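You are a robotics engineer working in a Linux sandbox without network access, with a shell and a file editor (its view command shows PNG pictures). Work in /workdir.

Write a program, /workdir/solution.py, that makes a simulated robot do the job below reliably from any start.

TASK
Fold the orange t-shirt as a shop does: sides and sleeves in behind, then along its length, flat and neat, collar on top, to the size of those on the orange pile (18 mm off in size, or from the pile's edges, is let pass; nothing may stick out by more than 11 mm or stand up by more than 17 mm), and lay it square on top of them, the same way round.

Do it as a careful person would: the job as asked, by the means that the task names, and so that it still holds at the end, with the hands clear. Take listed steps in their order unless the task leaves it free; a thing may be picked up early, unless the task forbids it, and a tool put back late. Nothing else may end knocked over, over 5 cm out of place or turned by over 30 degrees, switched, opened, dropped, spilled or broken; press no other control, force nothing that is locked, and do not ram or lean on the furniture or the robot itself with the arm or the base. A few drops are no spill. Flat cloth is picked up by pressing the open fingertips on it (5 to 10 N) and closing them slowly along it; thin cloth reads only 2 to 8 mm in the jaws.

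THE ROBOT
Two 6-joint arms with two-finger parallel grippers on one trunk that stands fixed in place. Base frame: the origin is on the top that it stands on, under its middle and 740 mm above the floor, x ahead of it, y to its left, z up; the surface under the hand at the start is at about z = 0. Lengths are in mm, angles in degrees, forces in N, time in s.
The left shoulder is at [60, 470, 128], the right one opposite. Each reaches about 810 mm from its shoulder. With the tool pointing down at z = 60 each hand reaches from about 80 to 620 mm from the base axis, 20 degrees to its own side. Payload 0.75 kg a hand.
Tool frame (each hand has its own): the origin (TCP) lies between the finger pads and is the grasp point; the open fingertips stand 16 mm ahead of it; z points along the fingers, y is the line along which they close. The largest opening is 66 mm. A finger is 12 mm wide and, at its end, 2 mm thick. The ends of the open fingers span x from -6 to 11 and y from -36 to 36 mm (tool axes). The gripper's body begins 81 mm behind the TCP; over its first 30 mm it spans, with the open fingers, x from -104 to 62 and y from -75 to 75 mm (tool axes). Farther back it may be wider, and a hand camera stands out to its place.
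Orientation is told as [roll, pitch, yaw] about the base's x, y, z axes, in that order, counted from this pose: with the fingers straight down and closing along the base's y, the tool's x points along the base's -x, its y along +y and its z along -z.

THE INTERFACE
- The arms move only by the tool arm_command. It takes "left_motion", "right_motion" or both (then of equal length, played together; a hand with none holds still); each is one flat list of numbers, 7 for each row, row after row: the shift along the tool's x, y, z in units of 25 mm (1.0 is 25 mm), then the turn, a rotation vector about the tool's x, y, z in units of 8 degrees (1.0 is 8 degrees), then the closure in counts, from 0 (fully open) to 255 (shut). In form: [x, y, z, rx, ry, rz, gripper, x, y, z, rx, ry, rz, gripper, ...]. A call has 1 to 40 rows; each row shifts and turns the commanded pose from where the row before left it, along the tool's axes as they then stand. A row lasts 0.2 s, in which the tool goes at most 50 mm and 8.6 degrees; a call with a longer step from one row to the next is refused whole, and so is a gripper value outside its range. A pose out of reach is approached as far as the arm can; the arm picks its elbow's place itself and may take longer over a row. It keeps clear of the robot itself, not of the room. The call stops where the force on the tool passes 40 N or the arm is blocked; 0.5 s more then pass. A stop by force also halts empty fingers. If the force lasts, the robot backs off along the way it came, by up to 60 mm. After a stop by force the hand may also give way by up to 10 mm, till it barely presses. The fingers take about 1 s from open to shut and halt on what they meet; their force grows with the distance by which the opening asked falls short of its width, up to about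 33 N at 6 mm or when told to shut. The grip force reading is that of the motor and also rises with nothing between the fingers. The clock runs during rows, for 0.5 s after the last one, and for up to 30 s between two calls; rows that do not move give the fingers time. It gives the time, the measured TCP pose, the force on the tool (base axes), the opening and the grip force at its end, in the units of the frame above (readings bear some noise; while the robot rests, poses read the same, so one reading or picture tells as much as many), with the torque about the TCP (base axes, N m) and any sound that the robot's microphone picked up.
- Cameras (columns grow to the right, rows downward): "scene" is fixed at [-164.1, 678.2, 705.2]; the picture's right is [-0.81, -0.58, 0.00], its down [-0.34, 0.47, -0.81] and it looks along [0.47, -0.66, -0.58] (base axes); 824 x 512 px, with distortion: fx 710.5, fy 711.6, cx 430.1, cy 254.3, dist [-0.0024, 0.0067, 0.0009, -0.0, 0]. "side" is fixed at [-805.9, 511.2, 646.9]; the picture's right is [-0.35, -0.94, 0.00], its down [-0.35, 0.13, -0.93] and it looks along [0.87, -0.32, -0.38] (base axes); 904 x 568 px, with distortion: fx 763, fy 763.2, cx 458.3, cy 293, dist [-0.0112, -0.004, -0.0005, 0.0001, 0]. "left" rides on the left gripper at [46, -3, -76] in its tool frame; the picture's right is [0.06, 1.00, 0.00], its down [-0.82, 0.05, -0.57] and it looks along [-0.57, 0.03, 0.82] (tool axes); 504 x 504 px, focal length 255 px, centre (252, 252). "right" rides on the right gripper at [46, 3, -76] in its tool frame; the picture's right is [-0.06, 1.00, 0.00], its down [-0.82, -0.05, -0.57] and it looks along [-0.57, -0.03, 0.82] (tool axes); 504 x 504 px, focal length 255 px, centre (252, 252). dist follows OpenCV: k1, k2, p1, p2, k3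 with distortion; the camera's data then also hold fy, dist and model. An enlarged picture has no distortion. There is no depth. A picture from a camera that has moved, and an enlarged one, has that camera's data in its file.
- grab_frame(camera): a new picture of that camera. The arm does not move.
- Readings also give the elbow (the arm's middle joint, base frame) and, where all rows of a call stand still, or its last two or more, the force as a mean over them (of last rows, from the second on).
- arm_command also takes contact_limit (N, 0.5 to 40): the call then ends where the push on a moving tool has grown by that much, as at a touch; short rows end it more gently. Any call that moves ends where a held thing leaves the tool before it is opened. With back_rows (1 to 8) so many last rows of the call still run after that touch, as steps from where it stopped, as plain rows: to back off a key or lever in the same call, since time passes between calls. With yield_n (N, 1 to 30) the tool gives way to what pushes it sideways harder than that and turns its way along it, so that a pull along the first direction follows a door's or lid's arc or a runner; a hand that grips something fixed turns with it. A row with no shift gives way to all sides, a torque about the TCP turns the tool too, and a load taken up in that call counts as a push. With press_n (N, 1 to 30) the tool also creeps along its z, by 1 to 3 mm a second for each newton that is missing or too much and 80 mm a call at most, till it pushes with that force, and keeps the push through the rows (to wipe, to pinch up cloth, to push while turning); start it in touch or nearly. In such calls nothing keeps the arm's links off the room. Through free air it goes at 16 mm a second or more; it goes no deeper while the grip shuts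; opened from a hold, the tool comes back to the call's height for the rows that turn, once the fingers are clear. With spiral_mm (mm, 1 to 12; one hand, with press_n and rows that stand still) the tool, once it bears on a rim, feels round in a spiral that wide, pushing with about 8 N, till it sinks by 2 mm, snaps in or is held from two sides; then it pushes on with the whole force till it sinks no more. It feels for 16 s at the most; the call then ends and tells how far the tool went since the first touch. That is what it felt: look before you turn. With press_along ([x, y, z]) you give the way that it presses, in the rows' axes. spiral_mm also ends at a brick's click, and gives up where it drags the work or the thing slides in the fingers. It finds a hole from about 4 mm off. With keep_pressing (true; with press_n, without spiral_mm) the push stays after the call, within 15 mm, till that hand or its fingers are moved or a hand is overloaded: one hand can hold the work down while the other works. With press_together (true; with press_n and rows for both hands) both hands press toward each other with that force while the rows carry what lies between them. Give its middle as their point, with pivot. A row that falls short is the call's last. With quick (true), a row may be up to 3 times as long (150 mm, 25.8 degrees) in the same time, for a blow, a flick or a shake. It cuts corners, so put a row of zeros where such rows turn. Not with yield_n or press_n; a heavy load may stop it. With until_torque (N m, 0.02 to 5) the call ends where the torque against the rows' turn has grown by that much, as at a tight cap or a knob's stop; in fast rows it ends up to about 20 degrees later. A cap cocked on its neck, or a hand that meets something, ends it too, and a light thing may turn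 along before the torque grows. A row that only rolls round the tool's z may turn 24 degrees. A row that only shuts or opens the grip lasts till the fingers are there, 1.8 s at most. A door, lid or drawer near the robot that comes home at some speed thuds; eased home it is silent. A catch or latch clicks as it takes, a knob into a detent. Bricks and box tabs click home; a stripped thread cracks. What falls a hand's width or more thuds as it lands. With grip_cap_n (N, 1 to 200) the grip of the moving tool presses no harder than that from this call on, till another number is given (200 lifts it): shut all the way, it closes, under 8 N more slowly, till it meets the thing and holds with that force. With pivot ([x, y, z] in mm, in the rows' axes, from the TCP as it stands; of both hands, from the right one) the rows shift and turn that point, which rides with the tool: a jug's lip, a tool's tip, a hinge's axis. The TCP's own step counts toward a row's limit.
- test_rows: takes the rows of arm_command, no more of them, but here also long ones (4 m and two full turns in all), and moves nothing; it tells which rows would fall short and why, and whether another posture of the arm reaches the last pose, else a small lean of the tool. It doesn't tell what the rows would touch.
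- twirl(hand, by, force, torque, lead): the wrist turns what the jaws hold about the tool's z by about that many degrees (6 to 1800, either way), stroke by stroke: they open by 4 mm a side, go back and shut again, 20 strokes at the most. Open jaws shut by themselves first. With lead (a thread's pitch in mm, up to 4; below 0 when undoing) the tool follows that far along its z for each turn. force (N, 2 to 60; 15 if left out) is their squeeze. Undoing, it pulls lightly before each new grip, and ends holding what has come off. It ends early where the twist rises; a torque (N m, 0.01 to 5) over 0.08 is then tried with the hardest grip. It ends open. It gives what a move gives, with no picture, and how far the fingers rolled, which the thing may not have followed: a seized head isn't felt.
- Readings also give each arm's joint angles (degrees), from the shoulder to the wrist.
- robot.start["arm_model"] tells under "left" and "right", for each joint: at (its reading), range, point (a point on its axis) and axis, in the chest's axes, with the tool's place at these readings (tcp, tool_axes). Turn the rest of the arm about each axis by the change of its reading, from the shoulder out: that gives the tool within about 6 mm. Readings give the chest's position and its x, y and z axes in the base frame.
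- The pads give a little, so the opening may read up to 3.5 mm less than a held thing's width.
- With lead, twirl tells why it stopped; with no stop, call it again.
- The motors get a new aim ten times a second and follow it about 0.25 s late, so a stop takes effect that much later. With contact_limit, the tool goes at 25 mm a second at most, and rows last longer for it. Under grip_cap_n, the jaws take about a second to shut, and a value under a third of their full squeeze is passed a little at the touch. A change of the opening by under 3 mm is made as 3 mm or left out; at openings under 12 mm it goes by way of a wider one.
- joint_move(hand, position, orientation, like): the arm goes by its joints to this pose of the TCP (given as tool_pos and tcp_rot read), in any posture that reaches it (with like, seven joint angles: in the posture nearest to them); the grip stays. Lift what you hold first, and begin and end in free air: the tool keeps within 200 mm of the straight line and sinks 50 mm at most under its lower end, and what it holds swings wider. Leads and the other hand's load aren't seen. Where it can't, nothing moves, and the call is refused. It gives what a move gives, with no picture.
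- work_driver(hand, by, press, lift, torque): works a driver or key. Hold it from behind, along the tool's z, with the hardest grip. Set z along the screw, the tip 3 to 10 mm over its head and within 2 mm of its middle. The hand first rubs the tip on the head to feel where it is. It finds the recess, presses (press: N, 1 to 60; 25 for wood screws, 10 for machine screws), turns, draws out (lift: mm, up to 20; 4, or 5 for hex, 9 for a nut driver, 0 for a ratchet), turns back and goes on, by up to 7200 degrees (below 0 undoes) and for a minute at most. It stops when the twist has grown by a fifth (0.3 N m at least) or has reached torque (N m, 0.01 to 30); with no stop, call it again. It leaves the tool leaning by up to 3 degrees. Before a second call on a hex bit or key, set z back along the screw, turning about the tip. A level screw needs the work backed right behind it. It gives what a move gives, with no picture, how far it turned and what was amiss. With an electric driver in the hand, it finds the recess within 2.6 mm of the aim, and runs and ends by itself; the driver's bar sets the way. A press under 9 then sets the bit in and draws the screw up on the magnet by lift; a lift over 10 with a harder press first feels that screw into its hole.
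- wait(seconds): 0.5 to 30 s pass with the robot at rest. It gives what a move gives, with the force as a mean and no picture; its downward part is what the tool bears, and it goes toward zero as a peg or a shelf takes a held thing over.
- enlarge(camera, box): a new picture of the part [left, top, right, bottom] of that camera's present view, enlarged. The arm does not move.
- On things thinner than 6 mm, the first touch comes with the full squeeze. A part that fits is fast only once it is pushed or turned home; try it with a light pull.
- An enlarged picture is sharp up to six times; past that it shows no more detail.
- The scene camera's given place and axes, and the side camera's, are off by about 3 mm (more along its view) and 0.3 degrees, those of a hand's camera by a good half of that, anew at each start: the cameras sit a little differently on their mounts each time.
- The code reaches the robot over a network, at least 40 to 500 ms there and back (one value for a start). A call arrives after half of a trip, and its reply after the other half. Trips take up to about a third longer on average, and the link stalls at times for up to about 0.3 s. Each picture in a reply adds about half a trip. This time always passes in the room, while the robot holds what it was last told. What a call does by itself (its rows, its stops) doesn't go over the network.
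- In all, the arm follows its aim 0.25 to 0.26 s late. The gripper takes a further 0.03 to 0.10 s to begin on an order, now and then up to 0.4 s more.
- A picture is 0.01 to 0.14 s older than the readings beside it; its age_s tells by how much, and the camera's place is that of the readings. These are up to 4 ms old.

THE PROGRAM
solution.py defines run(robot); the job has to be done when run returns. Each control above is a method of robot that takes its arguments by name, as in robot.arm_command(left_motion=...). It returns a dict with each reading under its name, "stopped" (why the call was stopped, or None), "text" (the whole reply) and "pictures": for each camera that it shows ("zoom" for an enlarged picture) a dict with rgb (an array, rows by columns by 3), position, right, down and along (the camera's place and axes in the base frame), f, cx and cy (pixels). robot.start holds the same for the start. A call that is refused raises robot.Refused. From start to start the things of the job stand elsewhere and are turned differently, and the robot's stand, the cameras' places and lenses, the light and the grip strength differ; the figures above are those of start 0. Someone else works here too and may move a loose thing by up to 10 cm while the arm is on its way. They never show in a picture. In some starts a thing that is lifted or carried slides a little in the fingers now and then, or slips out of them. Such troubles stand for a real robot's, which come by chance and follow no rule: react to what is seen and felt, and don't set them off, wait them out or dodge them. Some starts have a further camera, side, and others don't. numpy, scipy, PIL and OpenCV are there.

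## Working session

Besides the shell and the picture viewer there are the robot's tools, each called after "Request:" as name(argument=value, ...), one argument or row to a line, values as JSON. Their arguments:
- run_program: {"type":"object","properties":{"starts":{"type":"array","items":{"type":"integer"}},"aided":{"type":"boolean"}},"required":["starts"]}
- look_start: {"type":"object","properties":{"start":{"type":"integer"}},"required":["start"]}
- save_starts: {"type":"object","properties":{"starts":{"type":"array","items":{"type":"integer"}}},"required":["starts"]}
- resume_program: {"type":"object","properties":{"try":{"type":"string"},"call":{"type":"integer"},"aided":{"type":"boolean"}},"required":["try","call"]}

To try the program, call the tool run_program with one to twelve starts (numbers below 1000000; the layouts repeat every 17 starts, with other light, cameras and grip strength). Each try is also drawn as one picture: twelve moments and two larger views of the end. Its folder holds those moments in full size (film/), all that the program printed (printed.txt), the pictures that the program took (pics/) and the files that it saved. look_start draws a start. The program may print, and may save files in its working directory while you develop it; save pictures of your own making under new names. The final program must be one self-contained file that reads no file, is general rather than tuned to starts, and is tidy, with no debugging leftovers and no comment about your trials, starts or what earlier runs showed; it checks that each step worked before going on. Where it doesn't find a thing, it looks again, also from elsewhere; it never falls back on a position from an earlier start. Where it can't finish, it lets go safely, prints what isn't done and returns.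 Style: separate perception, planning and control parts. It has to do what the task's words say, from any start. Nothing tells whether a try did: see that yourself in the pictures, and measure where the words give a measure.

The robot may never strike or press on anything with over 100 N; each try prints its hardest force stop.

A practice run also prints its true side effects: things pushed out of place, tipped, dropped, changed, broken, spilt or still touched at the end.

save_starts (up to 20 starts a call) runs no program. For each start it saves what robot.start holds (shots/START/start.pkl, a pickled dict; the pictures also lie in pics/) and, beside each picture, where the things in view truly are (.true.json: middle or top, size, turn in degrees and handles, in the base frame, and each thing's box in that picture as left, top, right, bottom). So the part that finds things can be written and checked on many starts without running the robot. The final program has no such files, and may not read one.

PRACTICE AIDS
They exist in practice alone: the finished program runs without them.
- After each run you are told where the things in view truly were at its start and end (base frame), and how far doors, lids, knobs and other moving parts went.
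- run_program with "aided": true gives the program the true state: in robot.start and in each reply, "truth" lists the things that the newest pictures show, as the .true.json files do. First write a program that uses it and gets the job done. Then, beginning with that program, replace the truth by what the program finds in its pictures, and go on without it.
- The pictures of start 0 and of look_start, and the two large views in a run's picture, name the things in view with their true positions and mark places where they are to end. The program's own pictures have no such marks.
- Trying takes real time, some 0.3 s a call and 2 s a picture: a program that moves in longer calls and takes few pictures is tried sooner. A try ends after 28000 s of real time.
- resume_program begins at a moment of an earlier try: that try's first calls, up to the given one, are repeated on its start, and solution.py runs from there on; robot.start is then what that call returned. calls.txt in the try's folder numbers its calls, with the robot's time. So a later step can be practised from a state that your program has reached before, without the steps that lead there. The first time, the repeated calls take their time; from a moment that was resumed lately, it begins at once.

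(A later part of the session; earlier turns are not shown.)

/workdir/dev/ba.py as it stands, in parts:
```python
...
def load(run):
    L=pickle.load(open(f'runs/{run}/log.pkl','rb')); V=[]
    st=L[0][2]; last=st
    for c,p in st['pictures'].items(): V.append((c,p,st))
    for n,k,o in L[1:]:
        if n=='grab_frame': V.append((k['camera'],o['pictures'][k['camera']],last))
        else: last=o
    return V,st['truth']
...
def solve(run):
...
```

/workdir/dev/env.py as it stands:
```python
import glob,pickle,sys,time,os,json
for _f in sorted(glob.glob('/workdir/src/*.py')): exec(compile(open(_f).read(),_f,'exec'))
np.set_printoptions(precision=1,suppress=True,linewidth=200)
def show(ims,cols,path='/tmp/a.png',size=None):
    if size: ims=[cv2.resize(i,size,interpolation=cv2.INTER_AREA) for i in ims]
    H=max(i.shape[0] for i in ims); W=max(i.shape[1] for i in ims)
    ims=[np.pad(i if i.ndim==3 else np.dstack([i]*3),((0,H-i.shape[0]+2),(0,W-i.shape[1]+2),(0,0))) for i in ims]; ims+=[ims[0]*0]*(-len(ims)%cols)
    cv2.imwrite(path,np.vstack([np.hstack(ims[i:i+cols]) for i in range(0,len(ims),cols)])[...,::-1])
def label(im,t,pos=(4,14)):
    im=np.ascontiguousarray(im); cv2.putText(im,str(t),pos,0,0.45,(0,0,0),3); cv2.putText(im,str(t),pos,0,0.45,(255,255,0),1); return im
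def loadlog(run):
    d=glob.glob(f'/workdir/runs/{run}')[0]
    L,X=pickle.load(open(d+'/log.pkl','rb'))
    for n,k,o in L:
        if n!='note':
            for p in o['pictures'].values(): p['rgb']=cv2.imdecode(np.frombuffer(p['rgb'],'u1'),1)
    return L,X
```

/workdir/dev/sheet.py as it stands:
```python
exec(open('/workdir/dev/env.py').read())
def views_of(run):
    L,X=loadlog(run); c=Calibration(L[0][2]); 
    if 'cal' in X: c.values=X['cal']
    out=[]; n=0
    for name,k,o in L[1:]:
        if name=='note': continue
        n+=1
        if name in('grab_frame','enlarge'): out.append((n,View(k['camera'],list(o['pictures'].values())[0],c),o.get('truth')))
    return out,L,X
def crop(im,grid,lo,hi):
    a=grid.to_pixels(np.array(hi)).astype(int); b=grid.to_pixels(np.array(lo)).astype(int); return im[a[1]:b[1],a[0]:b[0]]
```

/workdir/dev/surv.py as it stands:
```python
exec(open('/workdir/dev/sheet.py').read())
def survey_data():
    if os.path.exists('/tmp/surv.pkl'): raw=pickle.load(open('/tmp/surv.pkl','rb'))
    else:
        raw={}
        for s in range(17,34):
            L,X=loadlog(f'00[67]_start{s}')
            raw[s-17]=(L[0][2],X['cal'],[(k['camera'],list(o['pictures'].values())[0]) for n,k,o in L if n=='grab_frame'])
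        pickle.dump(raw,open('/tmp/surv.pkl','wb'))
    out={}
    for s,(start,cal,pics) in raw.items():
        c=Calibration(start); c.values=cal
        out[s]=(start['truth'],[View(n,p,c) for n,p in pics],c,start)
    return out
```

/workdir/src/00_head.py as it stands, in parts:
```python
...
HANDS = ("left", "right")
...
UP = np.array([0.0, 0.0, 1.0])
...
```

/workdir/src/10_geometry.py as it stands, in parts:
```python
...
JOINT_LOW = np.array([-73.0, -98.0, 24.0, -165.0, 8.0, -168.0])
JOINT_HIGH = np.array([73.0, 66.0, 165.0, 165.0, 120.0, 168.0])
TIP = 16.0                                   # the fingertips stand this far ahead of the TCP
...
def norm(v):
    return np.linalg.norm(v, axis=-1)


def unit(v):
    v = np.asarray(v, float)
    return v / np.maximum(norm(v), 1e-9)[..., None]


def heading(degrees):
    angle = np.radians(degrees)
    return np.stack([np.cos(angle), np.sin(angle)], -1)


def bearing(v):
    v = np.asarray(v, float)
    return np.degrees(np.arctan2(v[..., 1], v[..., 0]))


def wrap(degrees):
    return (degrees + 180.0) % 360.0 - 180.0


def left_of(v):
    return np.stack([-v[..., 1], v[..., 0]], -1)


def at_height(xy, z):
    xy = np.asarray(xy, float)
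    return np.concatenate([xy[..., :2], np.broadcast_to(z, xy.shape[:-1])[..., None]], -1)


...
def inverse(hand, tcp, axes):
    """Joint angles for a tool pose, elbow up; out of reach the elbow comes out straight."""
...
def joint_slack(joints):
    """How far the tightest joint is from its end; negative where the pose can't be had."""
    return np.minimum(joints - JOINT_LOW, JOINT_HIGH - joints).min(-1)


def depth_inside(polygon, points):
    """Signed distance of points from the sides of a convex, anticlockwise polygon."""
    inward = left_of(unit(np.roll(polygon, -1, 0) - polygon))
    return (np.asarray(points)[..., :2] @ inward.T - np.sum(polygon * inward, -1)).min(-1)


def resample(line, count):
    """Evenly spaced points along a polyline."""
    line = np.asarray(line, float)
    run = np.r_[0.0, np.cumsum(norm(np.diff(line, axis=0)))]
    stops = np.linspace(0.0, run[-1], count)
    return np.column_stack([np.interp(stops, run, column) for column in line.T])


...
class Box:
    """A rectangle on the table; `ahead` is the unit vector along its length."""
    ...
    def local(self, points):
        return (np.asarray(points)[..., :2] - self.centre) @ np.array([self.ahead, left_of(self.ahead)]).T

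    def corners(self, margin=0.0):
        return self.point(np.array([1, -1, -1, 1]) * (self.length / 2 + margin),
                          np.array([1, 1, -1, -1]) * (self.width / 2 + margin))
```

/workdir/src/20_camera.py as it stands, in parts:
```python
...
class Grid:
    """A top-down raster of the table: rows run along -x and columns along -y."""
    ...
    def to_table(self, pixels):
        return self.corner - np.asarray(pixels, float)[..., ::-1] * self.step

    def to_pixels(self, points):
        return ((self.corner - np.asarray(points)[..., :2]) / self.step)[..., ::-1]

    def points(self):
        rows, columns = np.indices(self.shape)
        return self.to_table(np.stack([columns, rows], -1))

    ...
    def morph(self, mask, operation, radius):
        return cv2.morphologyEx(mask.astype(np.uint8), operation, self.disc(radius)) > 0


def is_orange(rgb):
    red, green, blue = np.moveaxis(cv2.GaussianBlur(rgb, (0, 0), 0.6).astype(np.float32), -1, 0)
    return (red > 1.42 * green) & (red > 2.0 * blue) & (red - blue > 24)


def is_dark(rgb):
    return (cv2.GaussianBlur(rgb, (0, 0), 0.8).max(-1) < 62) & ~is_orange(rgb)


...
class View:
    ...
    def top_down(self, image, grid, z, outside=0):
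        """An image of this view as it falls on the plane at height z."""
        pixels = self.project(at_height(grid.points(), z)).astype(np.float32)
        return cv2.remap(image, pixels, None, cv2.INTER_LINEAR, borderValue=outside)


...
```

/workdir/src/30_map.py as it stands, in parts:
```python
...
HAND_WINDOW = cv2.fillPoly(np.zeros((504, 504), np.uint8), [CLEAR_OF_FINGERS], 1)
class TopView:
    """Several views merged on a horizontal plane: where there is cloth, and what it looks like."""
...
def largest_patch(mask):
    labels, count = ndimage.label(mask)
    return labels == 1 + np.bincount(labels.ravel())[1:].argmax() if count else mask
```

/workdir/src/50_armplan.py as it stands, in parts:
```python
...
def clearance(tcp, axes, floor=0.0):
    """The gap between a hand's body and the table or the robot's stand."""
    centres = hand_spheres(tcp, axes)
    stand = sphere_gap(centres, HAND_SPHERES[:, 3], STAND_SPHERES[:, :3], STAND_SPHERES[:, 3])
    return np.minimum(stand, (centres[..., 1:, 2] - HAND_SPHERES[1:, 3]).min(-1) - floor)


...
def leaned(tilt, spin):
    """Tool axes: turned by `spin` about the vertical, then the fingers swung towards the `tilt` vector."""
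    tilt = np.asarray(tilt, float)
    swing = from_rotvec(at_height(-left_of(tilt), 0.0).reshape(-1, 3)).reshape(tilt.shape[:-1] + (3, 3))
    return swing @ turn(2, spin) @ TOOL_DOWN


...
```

View /tmp/a.png

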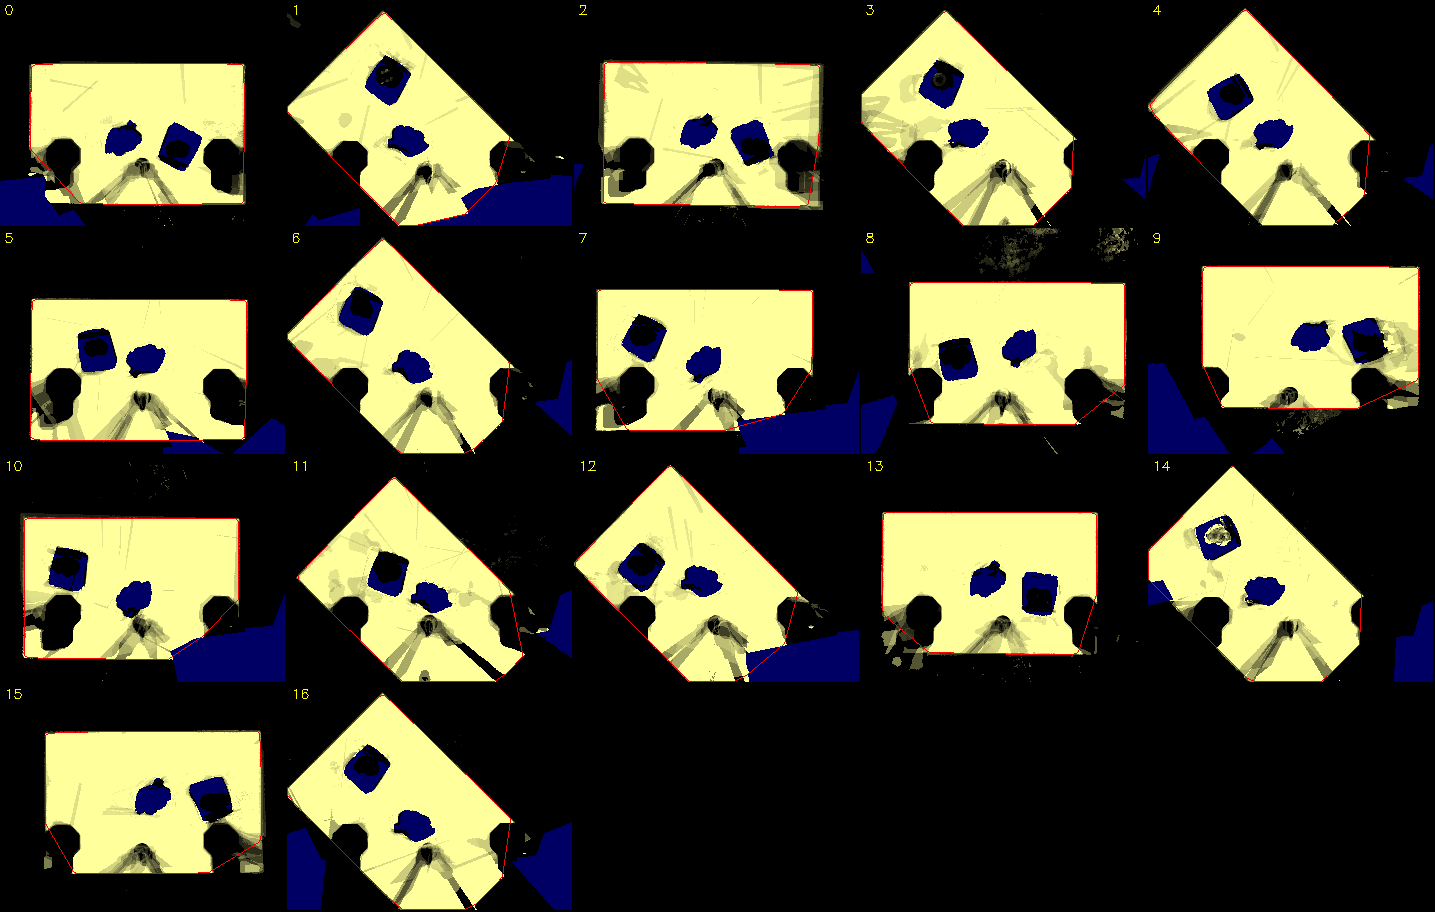

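```bash
cd /workdir; cat >> src/30_map.py <<'E'


def find_table(views):
    """The table top as a convex, anticlockwise polygon: what has the colour of the ground before the robot."""
    grid = Grid((-350.0, -850.0), (1000.0, 850.0), 6.0)
    x, y = np.moveaxis(grid.points(), -1, 0)
    before_robot = (x > 80) & (x < 450) & (np.abs(y) < 350)
    votes, seen = np.zeros(grid.shape), np.zeros(grid.shape)
    for view in views:
        rgb = view.top_down(cv2.GaussianBlur(view.rgb, (0, 0), 1.2), grid, 0.0)
        free = HAND_WINDOW & ~cv2.dilate(is_orange(view.rgb).astype(np.uint8), np.ones((7, 7), np.uint8))
        free = view.top_down(free * 255, grid, 0.0) > 250
        sample = free & before_robot & ~is_dark(rgb)
        if sample.sum() > 500:
            shade = np.log(rgb + 4.0).mean(-1)
            tint = np.log(rgb + 4.0) - shade[..., None]
            votes += free & (norm(tint - np.median(tint[sample], 0)) < 0.045) & (np.abs(shade - np.median(shade[sample])) < 0.55)
            seen += free
    top = largest_patch(grid.morph(votes > 0.55 * seen, cv2.MORPH_OPEN, 20))
    hull = cv2.convexHull(grid.points()[top].astype(np.float32))
    return cv2.approxPolyDP(hull, 10.0, True)[:, 0].astype(float)
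E
cat > /tmp/v.py <<'E'
exec(open('/workdir/dev/surv.py').read())
D=survey_data(); ims=[]; W={}
for s,(T,V,c,st) in D.items():
    tab=find_table([v for v in V if v.name in HANDS])
    P=Box(np.array(T[1]['centre'][:2]),heading(T[1]['yaw']+90),244,215); W[s]=(tab,P.centre,P.ahead,np.array(T[0]['centre']))
    if s==0: print(tab,depth_inside(tab,[300,0]))
    if s not in (0,1,4,9,11,14): continue
    g=Grid(P.centre-180,P.centre+180,0.75)
    t=TopView(V,g,41.0); im=t.rgb.copy()
    cv2.polylines(im,[g.to_pixels(P.corners()).round().astype(np.int32)],True,(0,255,0),1)
    cs,_=cv2.findContours(t.mask.astype(np.uint8),cv2.RETR_EXTERNAL,cv2.CHAIN_APPROX_NONE); cv2.drawContours(im,cs,-1,(0,0,255),1)
    ims.append(label(im,s))
pickle.dump(W,open('/workdir/dev/worlds.pkl','wb'))
show(ims,3)
E
python3 /tmp/v.py
```

```text
[[ 598.  664.]
 [ 100.  664.]
 [-212.  376.]
 [-224. -128.]
 [-218. -590.]
 [-206. -608.]
 [ 406. -614.]
 [ 610. -602.]
 [ 616.  640.]] 312.90456133473674
```

View /tmp/a.png

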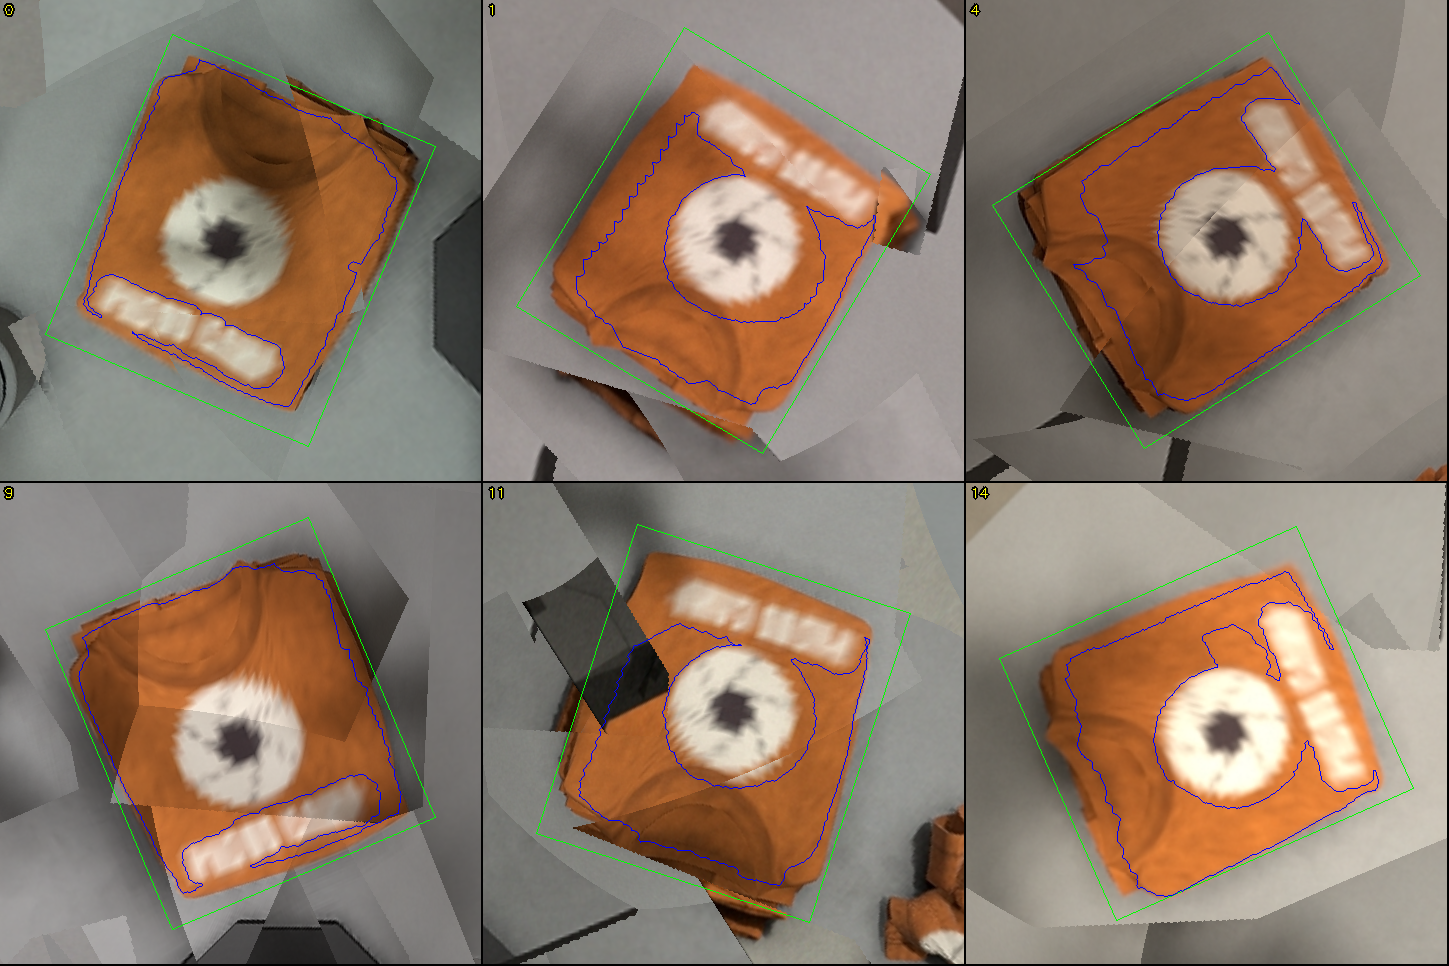

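```bash
cd /workdir; cat > src/35_pile.py <<'E'


# =============================================================================
# Perception: the print and the pile
# =============================================================================

DISC_RADIUS = 47.0                           # the print: a pale disc with a dark eye ...
TEXT_BELOW_DISC, TEXT_SIZE = 80.0, (26.0, 150.0)   # ... and a line of text on the side away from the collar


def find_discs(rgb, grid):
    """Where a top-down picture shows the printed disc most clearly: its middle and a score up to 1."""
    orange, value = is_orange(rgb), rgb.max(-1).astype(np.float32)
    if not orange.any():
        return None, 0.0
    pale = ~orange & (value > 0.8 * np.median(value[orange]))
    reach = int((DISC_RADIUS + 18) / grid.step)
    radius = norm(np.stack(np.mgrid[-reach:reach + 1, -reach:reach + 1], -1)) * grid.step

    def share(mask, inner, outer):
        ring = ((radius >= inner) & (radius < outer)).astype(np.float32)
        return cv2.filter2D(mask.astype(np.float32), -1, ring / ring.sum(), borderType=cv2.BORDER_CONSTANT)

    score = (share(pale, 20, DISC_RADIUS) * share(orange, DISC_RADIUS, DISC_RADIUS + 16)
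             * (0.3 + 0.7 * share(~pale, 0, 12)))
    best = np.unravel_index(score.argmax(), grid.shape)
    return grid.to_table(best[::-1]), float(score[best])


def print_direction(rgb, grid, disc):
    """The unit vector from the text to the disc, which points at the collar, and how clear the text is."""
    orange = is_orange(rgb)
    pale = (~orange & (rgb.max(-1) > 0.8 * np.median(rgb.max(-1)[orange]))).astype(np.float32)
    angles = np.arange(0.0, 360.0, 1.0)
    ahead = heading(angles)[:, None, None]

    def band(mask, first, last):
        down = np.arange(first, last + 1, 3.0)[:, None, None]
        across = np.linspace(-0.5, 0.5, 40)[:, None] * TEXT_SIZE[1]
        return grid.sample(mask, disc - down * ahead + across * left_of(ahead)).mean((1, 2))

    near, far = TEXT_BELOW_DISC - TEXT_SIZE[0] / 2, TEXT_BELOW_DISC + TEXT_SIZE[0] / 2
    score = band(pale, near, far) * band(orange, near - 14, near - 2) * (0.5 + 0.5 * band(orange, far + 2, far + 8))
    score = ndimage.gaussian_filter1d(score, 2.0, mode="wrap")
    return heading(angles[score.argmax()]), float(score.max())


@dataclass
class Pile(Box):
    """The top shirt of the pile; `ahead` points at its collar."""
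    height: float = 0.0


def measure_pile(views, near, height=40.0):
    """The folded shirt that lies uppermost near a place, from its print and its outline; None if it isn't seen."""
    grid = Grid(near - 230.0, near + 230.0, 1.5)
    sightings = []
    for view in views:
        disc, score = find_discs(view.top_down(view.rgb, grid, height), grid)
        if score > 0.55:
            sight = at_height(disc, height) - view.position
            sightings.append((view, unit(sight), view.focal[0] * sight[2] ** 2 / norm(sight) ** 3))
    if not sightings:
        return None
    seen, rays, weights = (list(part) for part in zip(*sightings))
    rays, weights, origins = np.array(rays), np.array(weights) ** 2, np.array([view.position for view in seen])
    across_ray = np.eye(3) - rays[:, :, None] * rays[:, None]
    trust = weights / weights.max()
    for _ in range(6):
        prior = np.diag([0.0, 0.0, 0.01])
        middle = np.linalg.solve(np.einsum("n,nij->ij", trust, across_ray) + prior,
                                 np.einsum("n,nij,nj->i", trust, across_ray, origins) + prior[2] * height)
        miss = norm(np.einsum("nij,nj->ni", across_ray, middle - origins))
        trust = weights / weights.max() / (1 + (miss / 3.0) ** 2)
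    best = [seen[k] for k in np.argsort(-trust)[:4]]
    directions = [print_direction(view.top_down(view.rgb, grid, middle[2]), grid, middle[:2]) for view in best]
    ahead = unit(sum(direction * score ** 2 for direction, score in directions))
    pile = Pile(middle[:2], ahead, 0.0, 0.0, middle[2])
    reaches = np.nanmin([outline_reach(view, pile) for view in best], 0)
    pile.length, pile.width = 2 * reaches.reshape(2, 2).min(1)
    pile.reaches = reaches
    return pile


def outline_reach(view, pile):
    """How far the cloth reaches from the middle of the pile: ahead, behind, to the left and to the right."""
    grid = Grid(pile.centre - 200.0, pile.centre + 200.0, 1.0)
    rgb = view.top_down(view.rgb, grid, pile.height - 10.0)
    bare = ~is_orange(rgb) & ~is_dark(rgb)
    out, aside = np.arange(175.0, 80.0, -1.0)[:, None], np.linspace(-70.0, 70.0, 29)
    reaches = []
    for way in (pile.ahead, -pile.ahead, left_of(pile.ahead), -left_of(pile.ahead)):
        spots = pile.centre + out[..., None] * way + aside[:, None] * left_of(way)
        cloth = grid.sample(is_orange(rgb), spots) > 0.5
        edge = cloth.argmax(0)
        clear = (edge > 5) & (grid.sample(bare, spots)[edge - 5, np.arange(len(aside))] > 0.5)
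        reaches.append(np.percentile(out[edge[clear], 0], 90) if clear.sum() > 10 else np.nan)
    return reaches
E
cat > /tmp/v.py <<'E'
exec(open('/workdir/dev/surv.py').read())
import warnings; warnings.simplefilter('ignore')
D=survey_data()
for s,(T,V,c,st) in D.items():
    V=[v for v in V if v.name in HANDS]
    P=Box(np.array(T[1]['centre'][:2]),heading(T[1]['yaw']+90),244,215); t=time.time()
    p=measure_pile(V,P.centre+[30,-20])
    print(s,P.local(p.centre),round(p.height,1),round(wrap(bearing(p.ahead)-bearing(P.ahead)),1),p.reaches,P.local(np.array(T[2]['centre'][:2])),round(time.time()-t,1))
E
python3 /tmp/v.py
```

```text
0 [-4.2  8.5] 35.4 -6.4 [124.  106.  103.2 110. ] [ 8.3 -4.1] 0.5
1 [-4.9  7.8] 32.3 -0.5 [128. 107.  96. 112.] [13.5 -1.2] 0.5
2 [-10.5   5.8] 37.1 -3.0 [126.  106.   99.2 111. ] [10.8 -7.5] 0.5
3 [-9.2  2.8] 29.9 -0.3 [131. 106.  96. 111.] [13.4 -2.1] 0.5
4 [-14.3   3.1] 35.4 -1.3 [127.6 106.   98.  111. ] [ 11.4 -11.9] 0.5
5 [-9.2  7.4] 34.8 -2.0 [128. 107.  97. 112.] [13.1 -0.7] 0.5
6 [-9.2  3.3] 32.0 -0.9 [133.  107.   96.2 109.6] [12.8 -4.2] 0.5
7 [-16.3   4.1] 36.0 0.7 [128. 107.  95. 114.] [ 7.2 -3.1] 0.5
8 [-8.1  6.5] 34.3 -2.2 [126.4 106.   98.2 112. ] [13.1 -1. ] 0.5
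9 [-10.9   7. ] 37.9 -4.5 [126.6 106.  101.  112. ] [11.6 -6. ] 0.5
10 [-16.8   4.5] 32.6 -1.9 [129.  106.   98.  111.2] [ 10.4 -14.6] 0.5
11 [-9.  6.] 34.4 -0.5 [126.  106.   96.9 112. ] [10.7 -7. ] 0.5
12 [-10.9   5.6] 34.6 -0.7 [129. 108.  96. 112.] [13.8 -3.4] 0.5
13 [-13.9   8. ] 34.3 -2.0 [128. 106.  99. 112.] [  9.8 -11.3] 0.5
14 [-9.  11.5] 34.7 -1.1 [126. 107.  96. 112.] [ 8.7 -5. ] 0.5
15 [-5.9  8.3] 36.3 1.5 [126. 105.  92. 113.] [12.5 -3.7] 0.5
16 [-10.4   2.5] 34.7 -1.3 [126.  106.   96.2 111. ] [13.9 -3.1] 0.5
```

```bash
cd /workdir; cat > /tmp/v.py <<'E'
exec(open('/workdir/dev/env.py').read())
W=pickle.load(open('dev/worlds.pkl','rb'))
g=Grid((-150,-700),(850,700),10.0); P=g.points()
lean={}
for h in HANDS:
    best=np.full(g.shape,99.0)
    for L in np.arange(60,-1,-5.0):
        for d in np.arange(0,360,15.0) if L else [0]:
            A=leaned(heading(d)*L,d+180)
            tcp=at_height(P,0.0)-TIP*A[:,2]; AA=np.broadcast_to(A,P.shape[:2]+(3,3))
            q=inverse(h,tcp,AA); q[...,5]=0; q2=inverse(h,tcp+40*UP,AA); q2[...,5]=0
            ok=(joint_slack(q)>0)&(joint_slack(q2)>0)&(clearance(tcp,AA)>4)
            best[ok]=L
    lean[h]=best
pickle.dump(lean,open('/tmp/lean.pkl','wb'))
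half=np.array([(-237,170),(28,170),(17,206),(108,264),(190,149),(237,56)],float)
T=np.vstack([half,half[::-1]*[1,-1]]); T=resample(np.vstack([T,T[:1]]),80)
ims=[]
for s,(tab,pc,pa,heap) in W.items():
    pile=Box(pc,pa,244,215)
    free=np.minimum(depth_inside(tab,P),-depth_inside(pile.corners(),P))
    free=np.minimum(free,norm(P)-50)
    for y in (470,-470): free=np.minimum(free,norm(P-[60,y])-110)
    C=np.mgrid[150:550:10,-300:400:10].reshape(2,-1).T.astype(float); res=[]
    for th in np.arange(0,360,10.0):
        a=heading(th); M=np.array([a,left_of(a)])
        S=lambda im,pts:g.sample(im,C[:,None]+np.array(pts,float)@M)
        room=S(free,T).min(1)
        def op(p,q): return np.minimum(np.maximum(S(lean['left'],p).max(1),S(lean['right'],q).max(1)),np.maximum(S(lean['right'],p).max(1),S(lean['left'],q).max(1)))
        sides=np.maximum(*[op([(-227,k*160),(-227,k*48)],[(105,k*254),(105,-k*46)]) for k in (1,-1)])
        ln=op([(-227,90),(227,90)],[(-227,-90),(227,-90)])
        cost=np.maximum(sides,ln)+3*np.maximum(10-room,0)
        k=cost.argmin(); res.append((cost[k],th,C[k],room[k],sides[k],ln[k]))
    res.sort(key=lambda r:r[0]); print(s,' | '.join(f'{r[0]:.0f} th{r[1]:.0f} {r[2].astype(int)} room{r[3]:.0f} s{r[4]:.0f} l{r[5]:.0f}' for r in res[:3]))
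    im=np.zeros(g.shape+(3,),np.uint8); im[free>0]=90; im[...,0]+=((lean['left']<=40)*50).astype('u1'); im[...,2]+=((lean['right']<=40)*70).astype('u1')
    im=cv2.resize(im,None,fx=2,fy=2); a=heading(res[0][1])
    cv2.polylines(im,[(2*g.to_pixels(res[0][2]+T@np.array([a,left_of(a)]))).astype(np.int32)],True,(255,160,0),1); ims.append(label(im,s))
show(ims,5)
E
python3 /tmp/v.py
```

```text
0 44 th340 [360  10] room12 s44 l35 | 62 th130 [330  50] room4 s42 l44 | 71 th330 [360   0] room14 s71 l50
1 67 th290 [250   0] room11 s39 l67 | 79 th300 [270  10] room10 s42 l79 | 95 th80 [240 -10] room12 s55 l95
2 73 th120 [350  70] room3 s34 l53 | 78 th130 [330  50] room-1 s42 l44 | 99 th0 [300 120] room12 s99 l40
3 67 th290 [250   0] room10 s39 l67 | 87 th70 [250  10] room7 s39 l77 | 91 th280 [240   0] room13 s48 l91
4 68 th310 [300   0] room10 s68 l61 | 74 th300 [280  10] room10 s40 l74 | 80 th290 [250 -10] room9 s39 l77
5 99 th0 [ 300 -180] room12 s99 l83 | 99 th10 [ 320 -160] room10 s99 l49 | 99 th20 [240 220] room12 s99 l99
6 43 th140 [330  30] room10 s42 l41 | 45 th210 [320 -10] room11 s45 l41 | 54 th130 [330  40] room7 s45 l41
7 34 th0 [380 -10] room13 s34 l25 | 34 th350 [380   0] room10 s34 l30 | 36 th10 [370   0] room12 s36 l30
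8 35 th10 [400 -10] room18 s34 l35 | 36 th0 [410 -40] room15 s36 l35 | 57 th350 [380 -70] room8 s51 l49
9 28 th0 [390   0] room61 s28 l25 | 34 th10 [380   0] room74 s34 l30 | 34 th350 [380   0] room33 s34 l30
10 34 th0 [380 -10] room11 s34 l25 | 36 th10 [370  10] room16 s36 l30 | 36 th350 [370 -10] room17 s36 l30
11 99 th20 [240 210] room11 s99 l99 | 99 th30 [250 200] room15 s99 l99 | 99 th40 [270 160] room10 s99 l99
12 45 th210 [320 -10] room19 s45 l41 | 60 th60 [290 -10] room37 s39 l60 | 63 th300 [290  10] room9 s39 l60
13 63 th120 [390  90] room9 s41 l60 | 66 th130 [360  80] room3 s45 l43 | 76 th350 [400  40] room-1 s43 l30
14 73 th290 [250   0] room8 s39 l67 | 91 th280 [240   0] room12 s48 l91 | 95 th70 [250  10] room4 s39 l77
15 28 th0 [390   0] room50 s28 l25 | 34 th10 [380   0] room77 s34 l30 | 34 th350 [380   0] room27 s34 l30
16 51 th210 [320 -10] room8 s45 l41 | 60 th60 [290 -10] room37 s39 l60 | 60 th300 [290  10] room36 s39 l60
```

View /tmp/a.png

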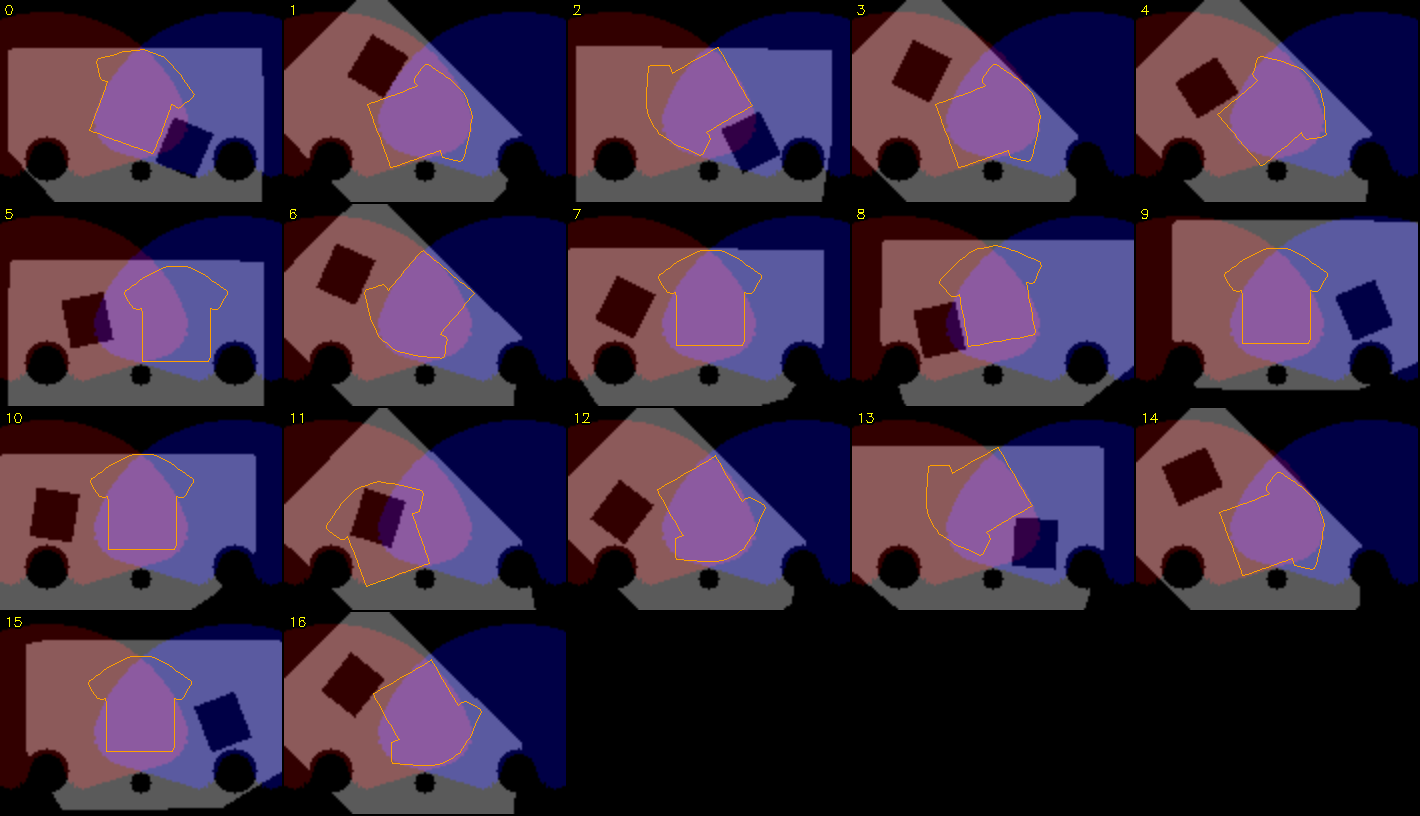

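```bash
cd /workdir; cat > /tmp/v.py <<'E'
exec(open('/workdir/dev/env.py').read())
JOINT_LOW[0],JOINT_HIGH[0]=-74.5,74.5
W=pickle.load(open('dev/worlds.pkl','rb'))
g=Grid((-150,-700),(850,700),10.0); P=g.points()
def leanmap(h,z,top):
    best=np.full(g.shape,99.0)
    for L in np.arange(top,-1,-5.0):
        for d in np.arange(0,360,20.0) if L else [0]:
            A=leaned(heading(d)*L,d+180)
            tcp=at_height(P,z)-TIP*A[:,2]; AA=np.broadcast_to(A,P.shape[:2]+(3,3))
            q=inverse(h,tcp,AA); q[...,5]=0
            ok=(joint_slack(q)>0); ok[ok]=(clearance(tcp[ok],AA[ok])>4)
            best[ok]=L*60/top
    return best
if not os.path.exists('/tmp/lean2.pkl'):
    pickle.dump({(h,z):leanmap(h,z,t) for h in HANDS for z,t in ((10,60),(240,95),(440,115))},open('/tmp/lean2.pkl','wb'))
lean=pickle.load(open('/tmp/lean2.pkl','rb'))
half=np.array([(-237,170),(28,170),(17,206),(108,264),(190,149),(237,56)],float)
T=np.vstack([half,half[::-1]*[1,-1]]); T=resample(np.vstack([T,T[:1]]),80); T=np.vstack([T,T*0.5])
ims=[]
for s,(tab,pc,pa,heap) in W.items():
    pile=Box(pc,pa,235,208)
    edge=depth_inside(tab,P); free=-depth_inside(pile.corners(),P); free=np.minimum(free,norm(P)-50)
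    for y in (470,-470): free=np.minimum(free,norm(P-[60,y])-110)
    C=np.mgrid[150:550:10,-300:400:10].reshape(2,-1).T.astype(float); res=[]
    for th in np.arange(0,360,10.0):
        a=heading(th); M=np.array([a,left_of(a)])
        S=lambda im,pts:g.sample(im,C[:,None]+np.array(pts,float)@M)
        grips=[(-227,160),(-227,-160),(145,195),(145,-195)]
        room=np.minimum(np.minimum(S(free,T).min(1)+5,S(edge,T).min(1)+40),S(np.minimum(free,edge),grips).min(1)-15)
        def R(h,p): return np.max([S(lean[h,z],[(v,u)])[:,0] for v,u,z in p],0)
        def op(p,q): return np.minimum(np.maximum(R('left',p),R('right',q)),np.maximum(R('right',p),R('left',q)))
        sym=lambda p:op(p,[(v,-u,z) for v,u,z in p])
        sides=np.maximum(*[op([(-227,k*160,10),(-227,k*48,10)],[(145,k*195,10),(145,k*13,10)]) for k in (1,-1)])
        ln=np.min([sym([(-227,90,10),(-100-pull if pull else 0,90,240),(227-pull,90,10)]) for pull in (0,50,100,150,200)],0)
        layS=sym([(200,120,10),(-200,120,440),(0,120,240)]); layH=sym([(-227,160,10),(200,160,440),(0,160,240)])
        cost=np.maximum(np.maximum(sides,ln),np.minimum(layS,layH))+2*np.maximum(-room,0)
        k=cost.argmin(); res.append((cost[k],th,C[k],room[k],sides[k],ln[k],layS[k],layH[k]))
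    res.sort(key=lambda r:r[0]); far=[r for r in res if np.cos(np.radians(r[1]))>0][0]; near=[r for r in res if np.cos(np.radians(r[1]))<0][0]
    print(s,' | '.join(f'{r[0]:.0f} th{r[1]:.0f} {r[2].astype(int)} room{r[3]:.0f} s{r[4]:.0f} l{r[5]:.0f} S{r[6]:.0f} H{r[7]:.0f}' for r in (far,near)))
    im=np.zeros(g.shape+(3,),np.uint8); im[np.minimum(free,edge)>0]=90; im[...,0]+=((lean['left',10]<=40)*50).astype('u1'); im[...,2]+=((lean['right',10]<=40)*70).astype('u1')
    im=cv2.resize(im,None,fx=2,fy=2)
    for r,c in ((far,(255,160,0)),(near,(0,255,0))):
        a=heading(r[1]); cv2.polylines(im,[(2*g.to_pixels(r[2]+T[:80]@np.array([a,left_of(a)]))).astype(np.int32)],True,c,1)
    ims.append(label(im,s))
show(ims,5)
E
python3 /tmp/v.py
```

```text
0 34 th350 [410  20] room2 s34 l7 S25 H38 | 37 th130 [330  70] room-1 s35 l34 S41 H35
1 39 th310 [310   0] room6 s39 l37 S38 H99 | 42 th150 [290  20] room2 s42 l25 S41 H26
2 60 th350 [400  50] room-8 s44 l10 S18 H35 | 35 th130 [330  70] room2 s35 l34 S41 H35
3 36 th310 [320  20] room12 s35 l36 S35 H92 | 42 th180 [190   0] room1 s42 l13 S99 H23
4 36 th50 [320 -20] room3 s35 l36 S35 H92 | 40 th220 [300 -70] room-0 s39 l24 S47 H34
5 35 th0 [360 -20] room0 s35 l14 S13 H31 | 45 th180 [190 -20] room1 s45 l16 S99 H26
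6 36 th50 [320 -20] room23 s35 l36 S35 H92 | 35 th140 [310  40] room10 s35 l31 S40 H31
7 24 th0 [410   0] room23 s24 l3 S20 H34 | 28 th180 [360   0] room28 s28 l18 S31 H10
8 28 th10 [400  10] room0 s28 l7 S28 H39 | 39 th220 [320 -50] room1 s39 l31 S39 H32
9 24 th0 [410   0] room76 s24 l3 S20 H34 | 28 th180 [360   0] room78 s28 l18 S31 H10
10 24 th0 [410   0] room21 s24 l3 S20 H34 | 28 th180 [360   0] room26 s28 l18 S31 H10
11 99 th0 [ 150 -120] room2 s99 l99 S99 H99 | 98 th170 [190   0] room-27 s44 l19 S99 H33
12 36 th50 [320 -20] room30 s35 l36 S35 H92 | 35 th220 [310 -40] room10 s35 l31 S40 H31
13 38 th350 [410  30] room1 s38 l7 S23 H37 | 40 th130 [330 100] room0 s40 l26 S40 H40
14 36 th310 [320  20] room11 s35 l36 S35 H92 | 39 th140 [300  70] room0 s39 l24 S47 H34
15 24 th0 [410   0] room78 s24 l3 S20 H34 | 28 th180 [360   0] room58 s28 l18 S31 H10
16 36 th50 [320 -20] room31 s35 l36 S35 H92 | 35 th140 [310  40] room4 s35 l31 S40 H31
```

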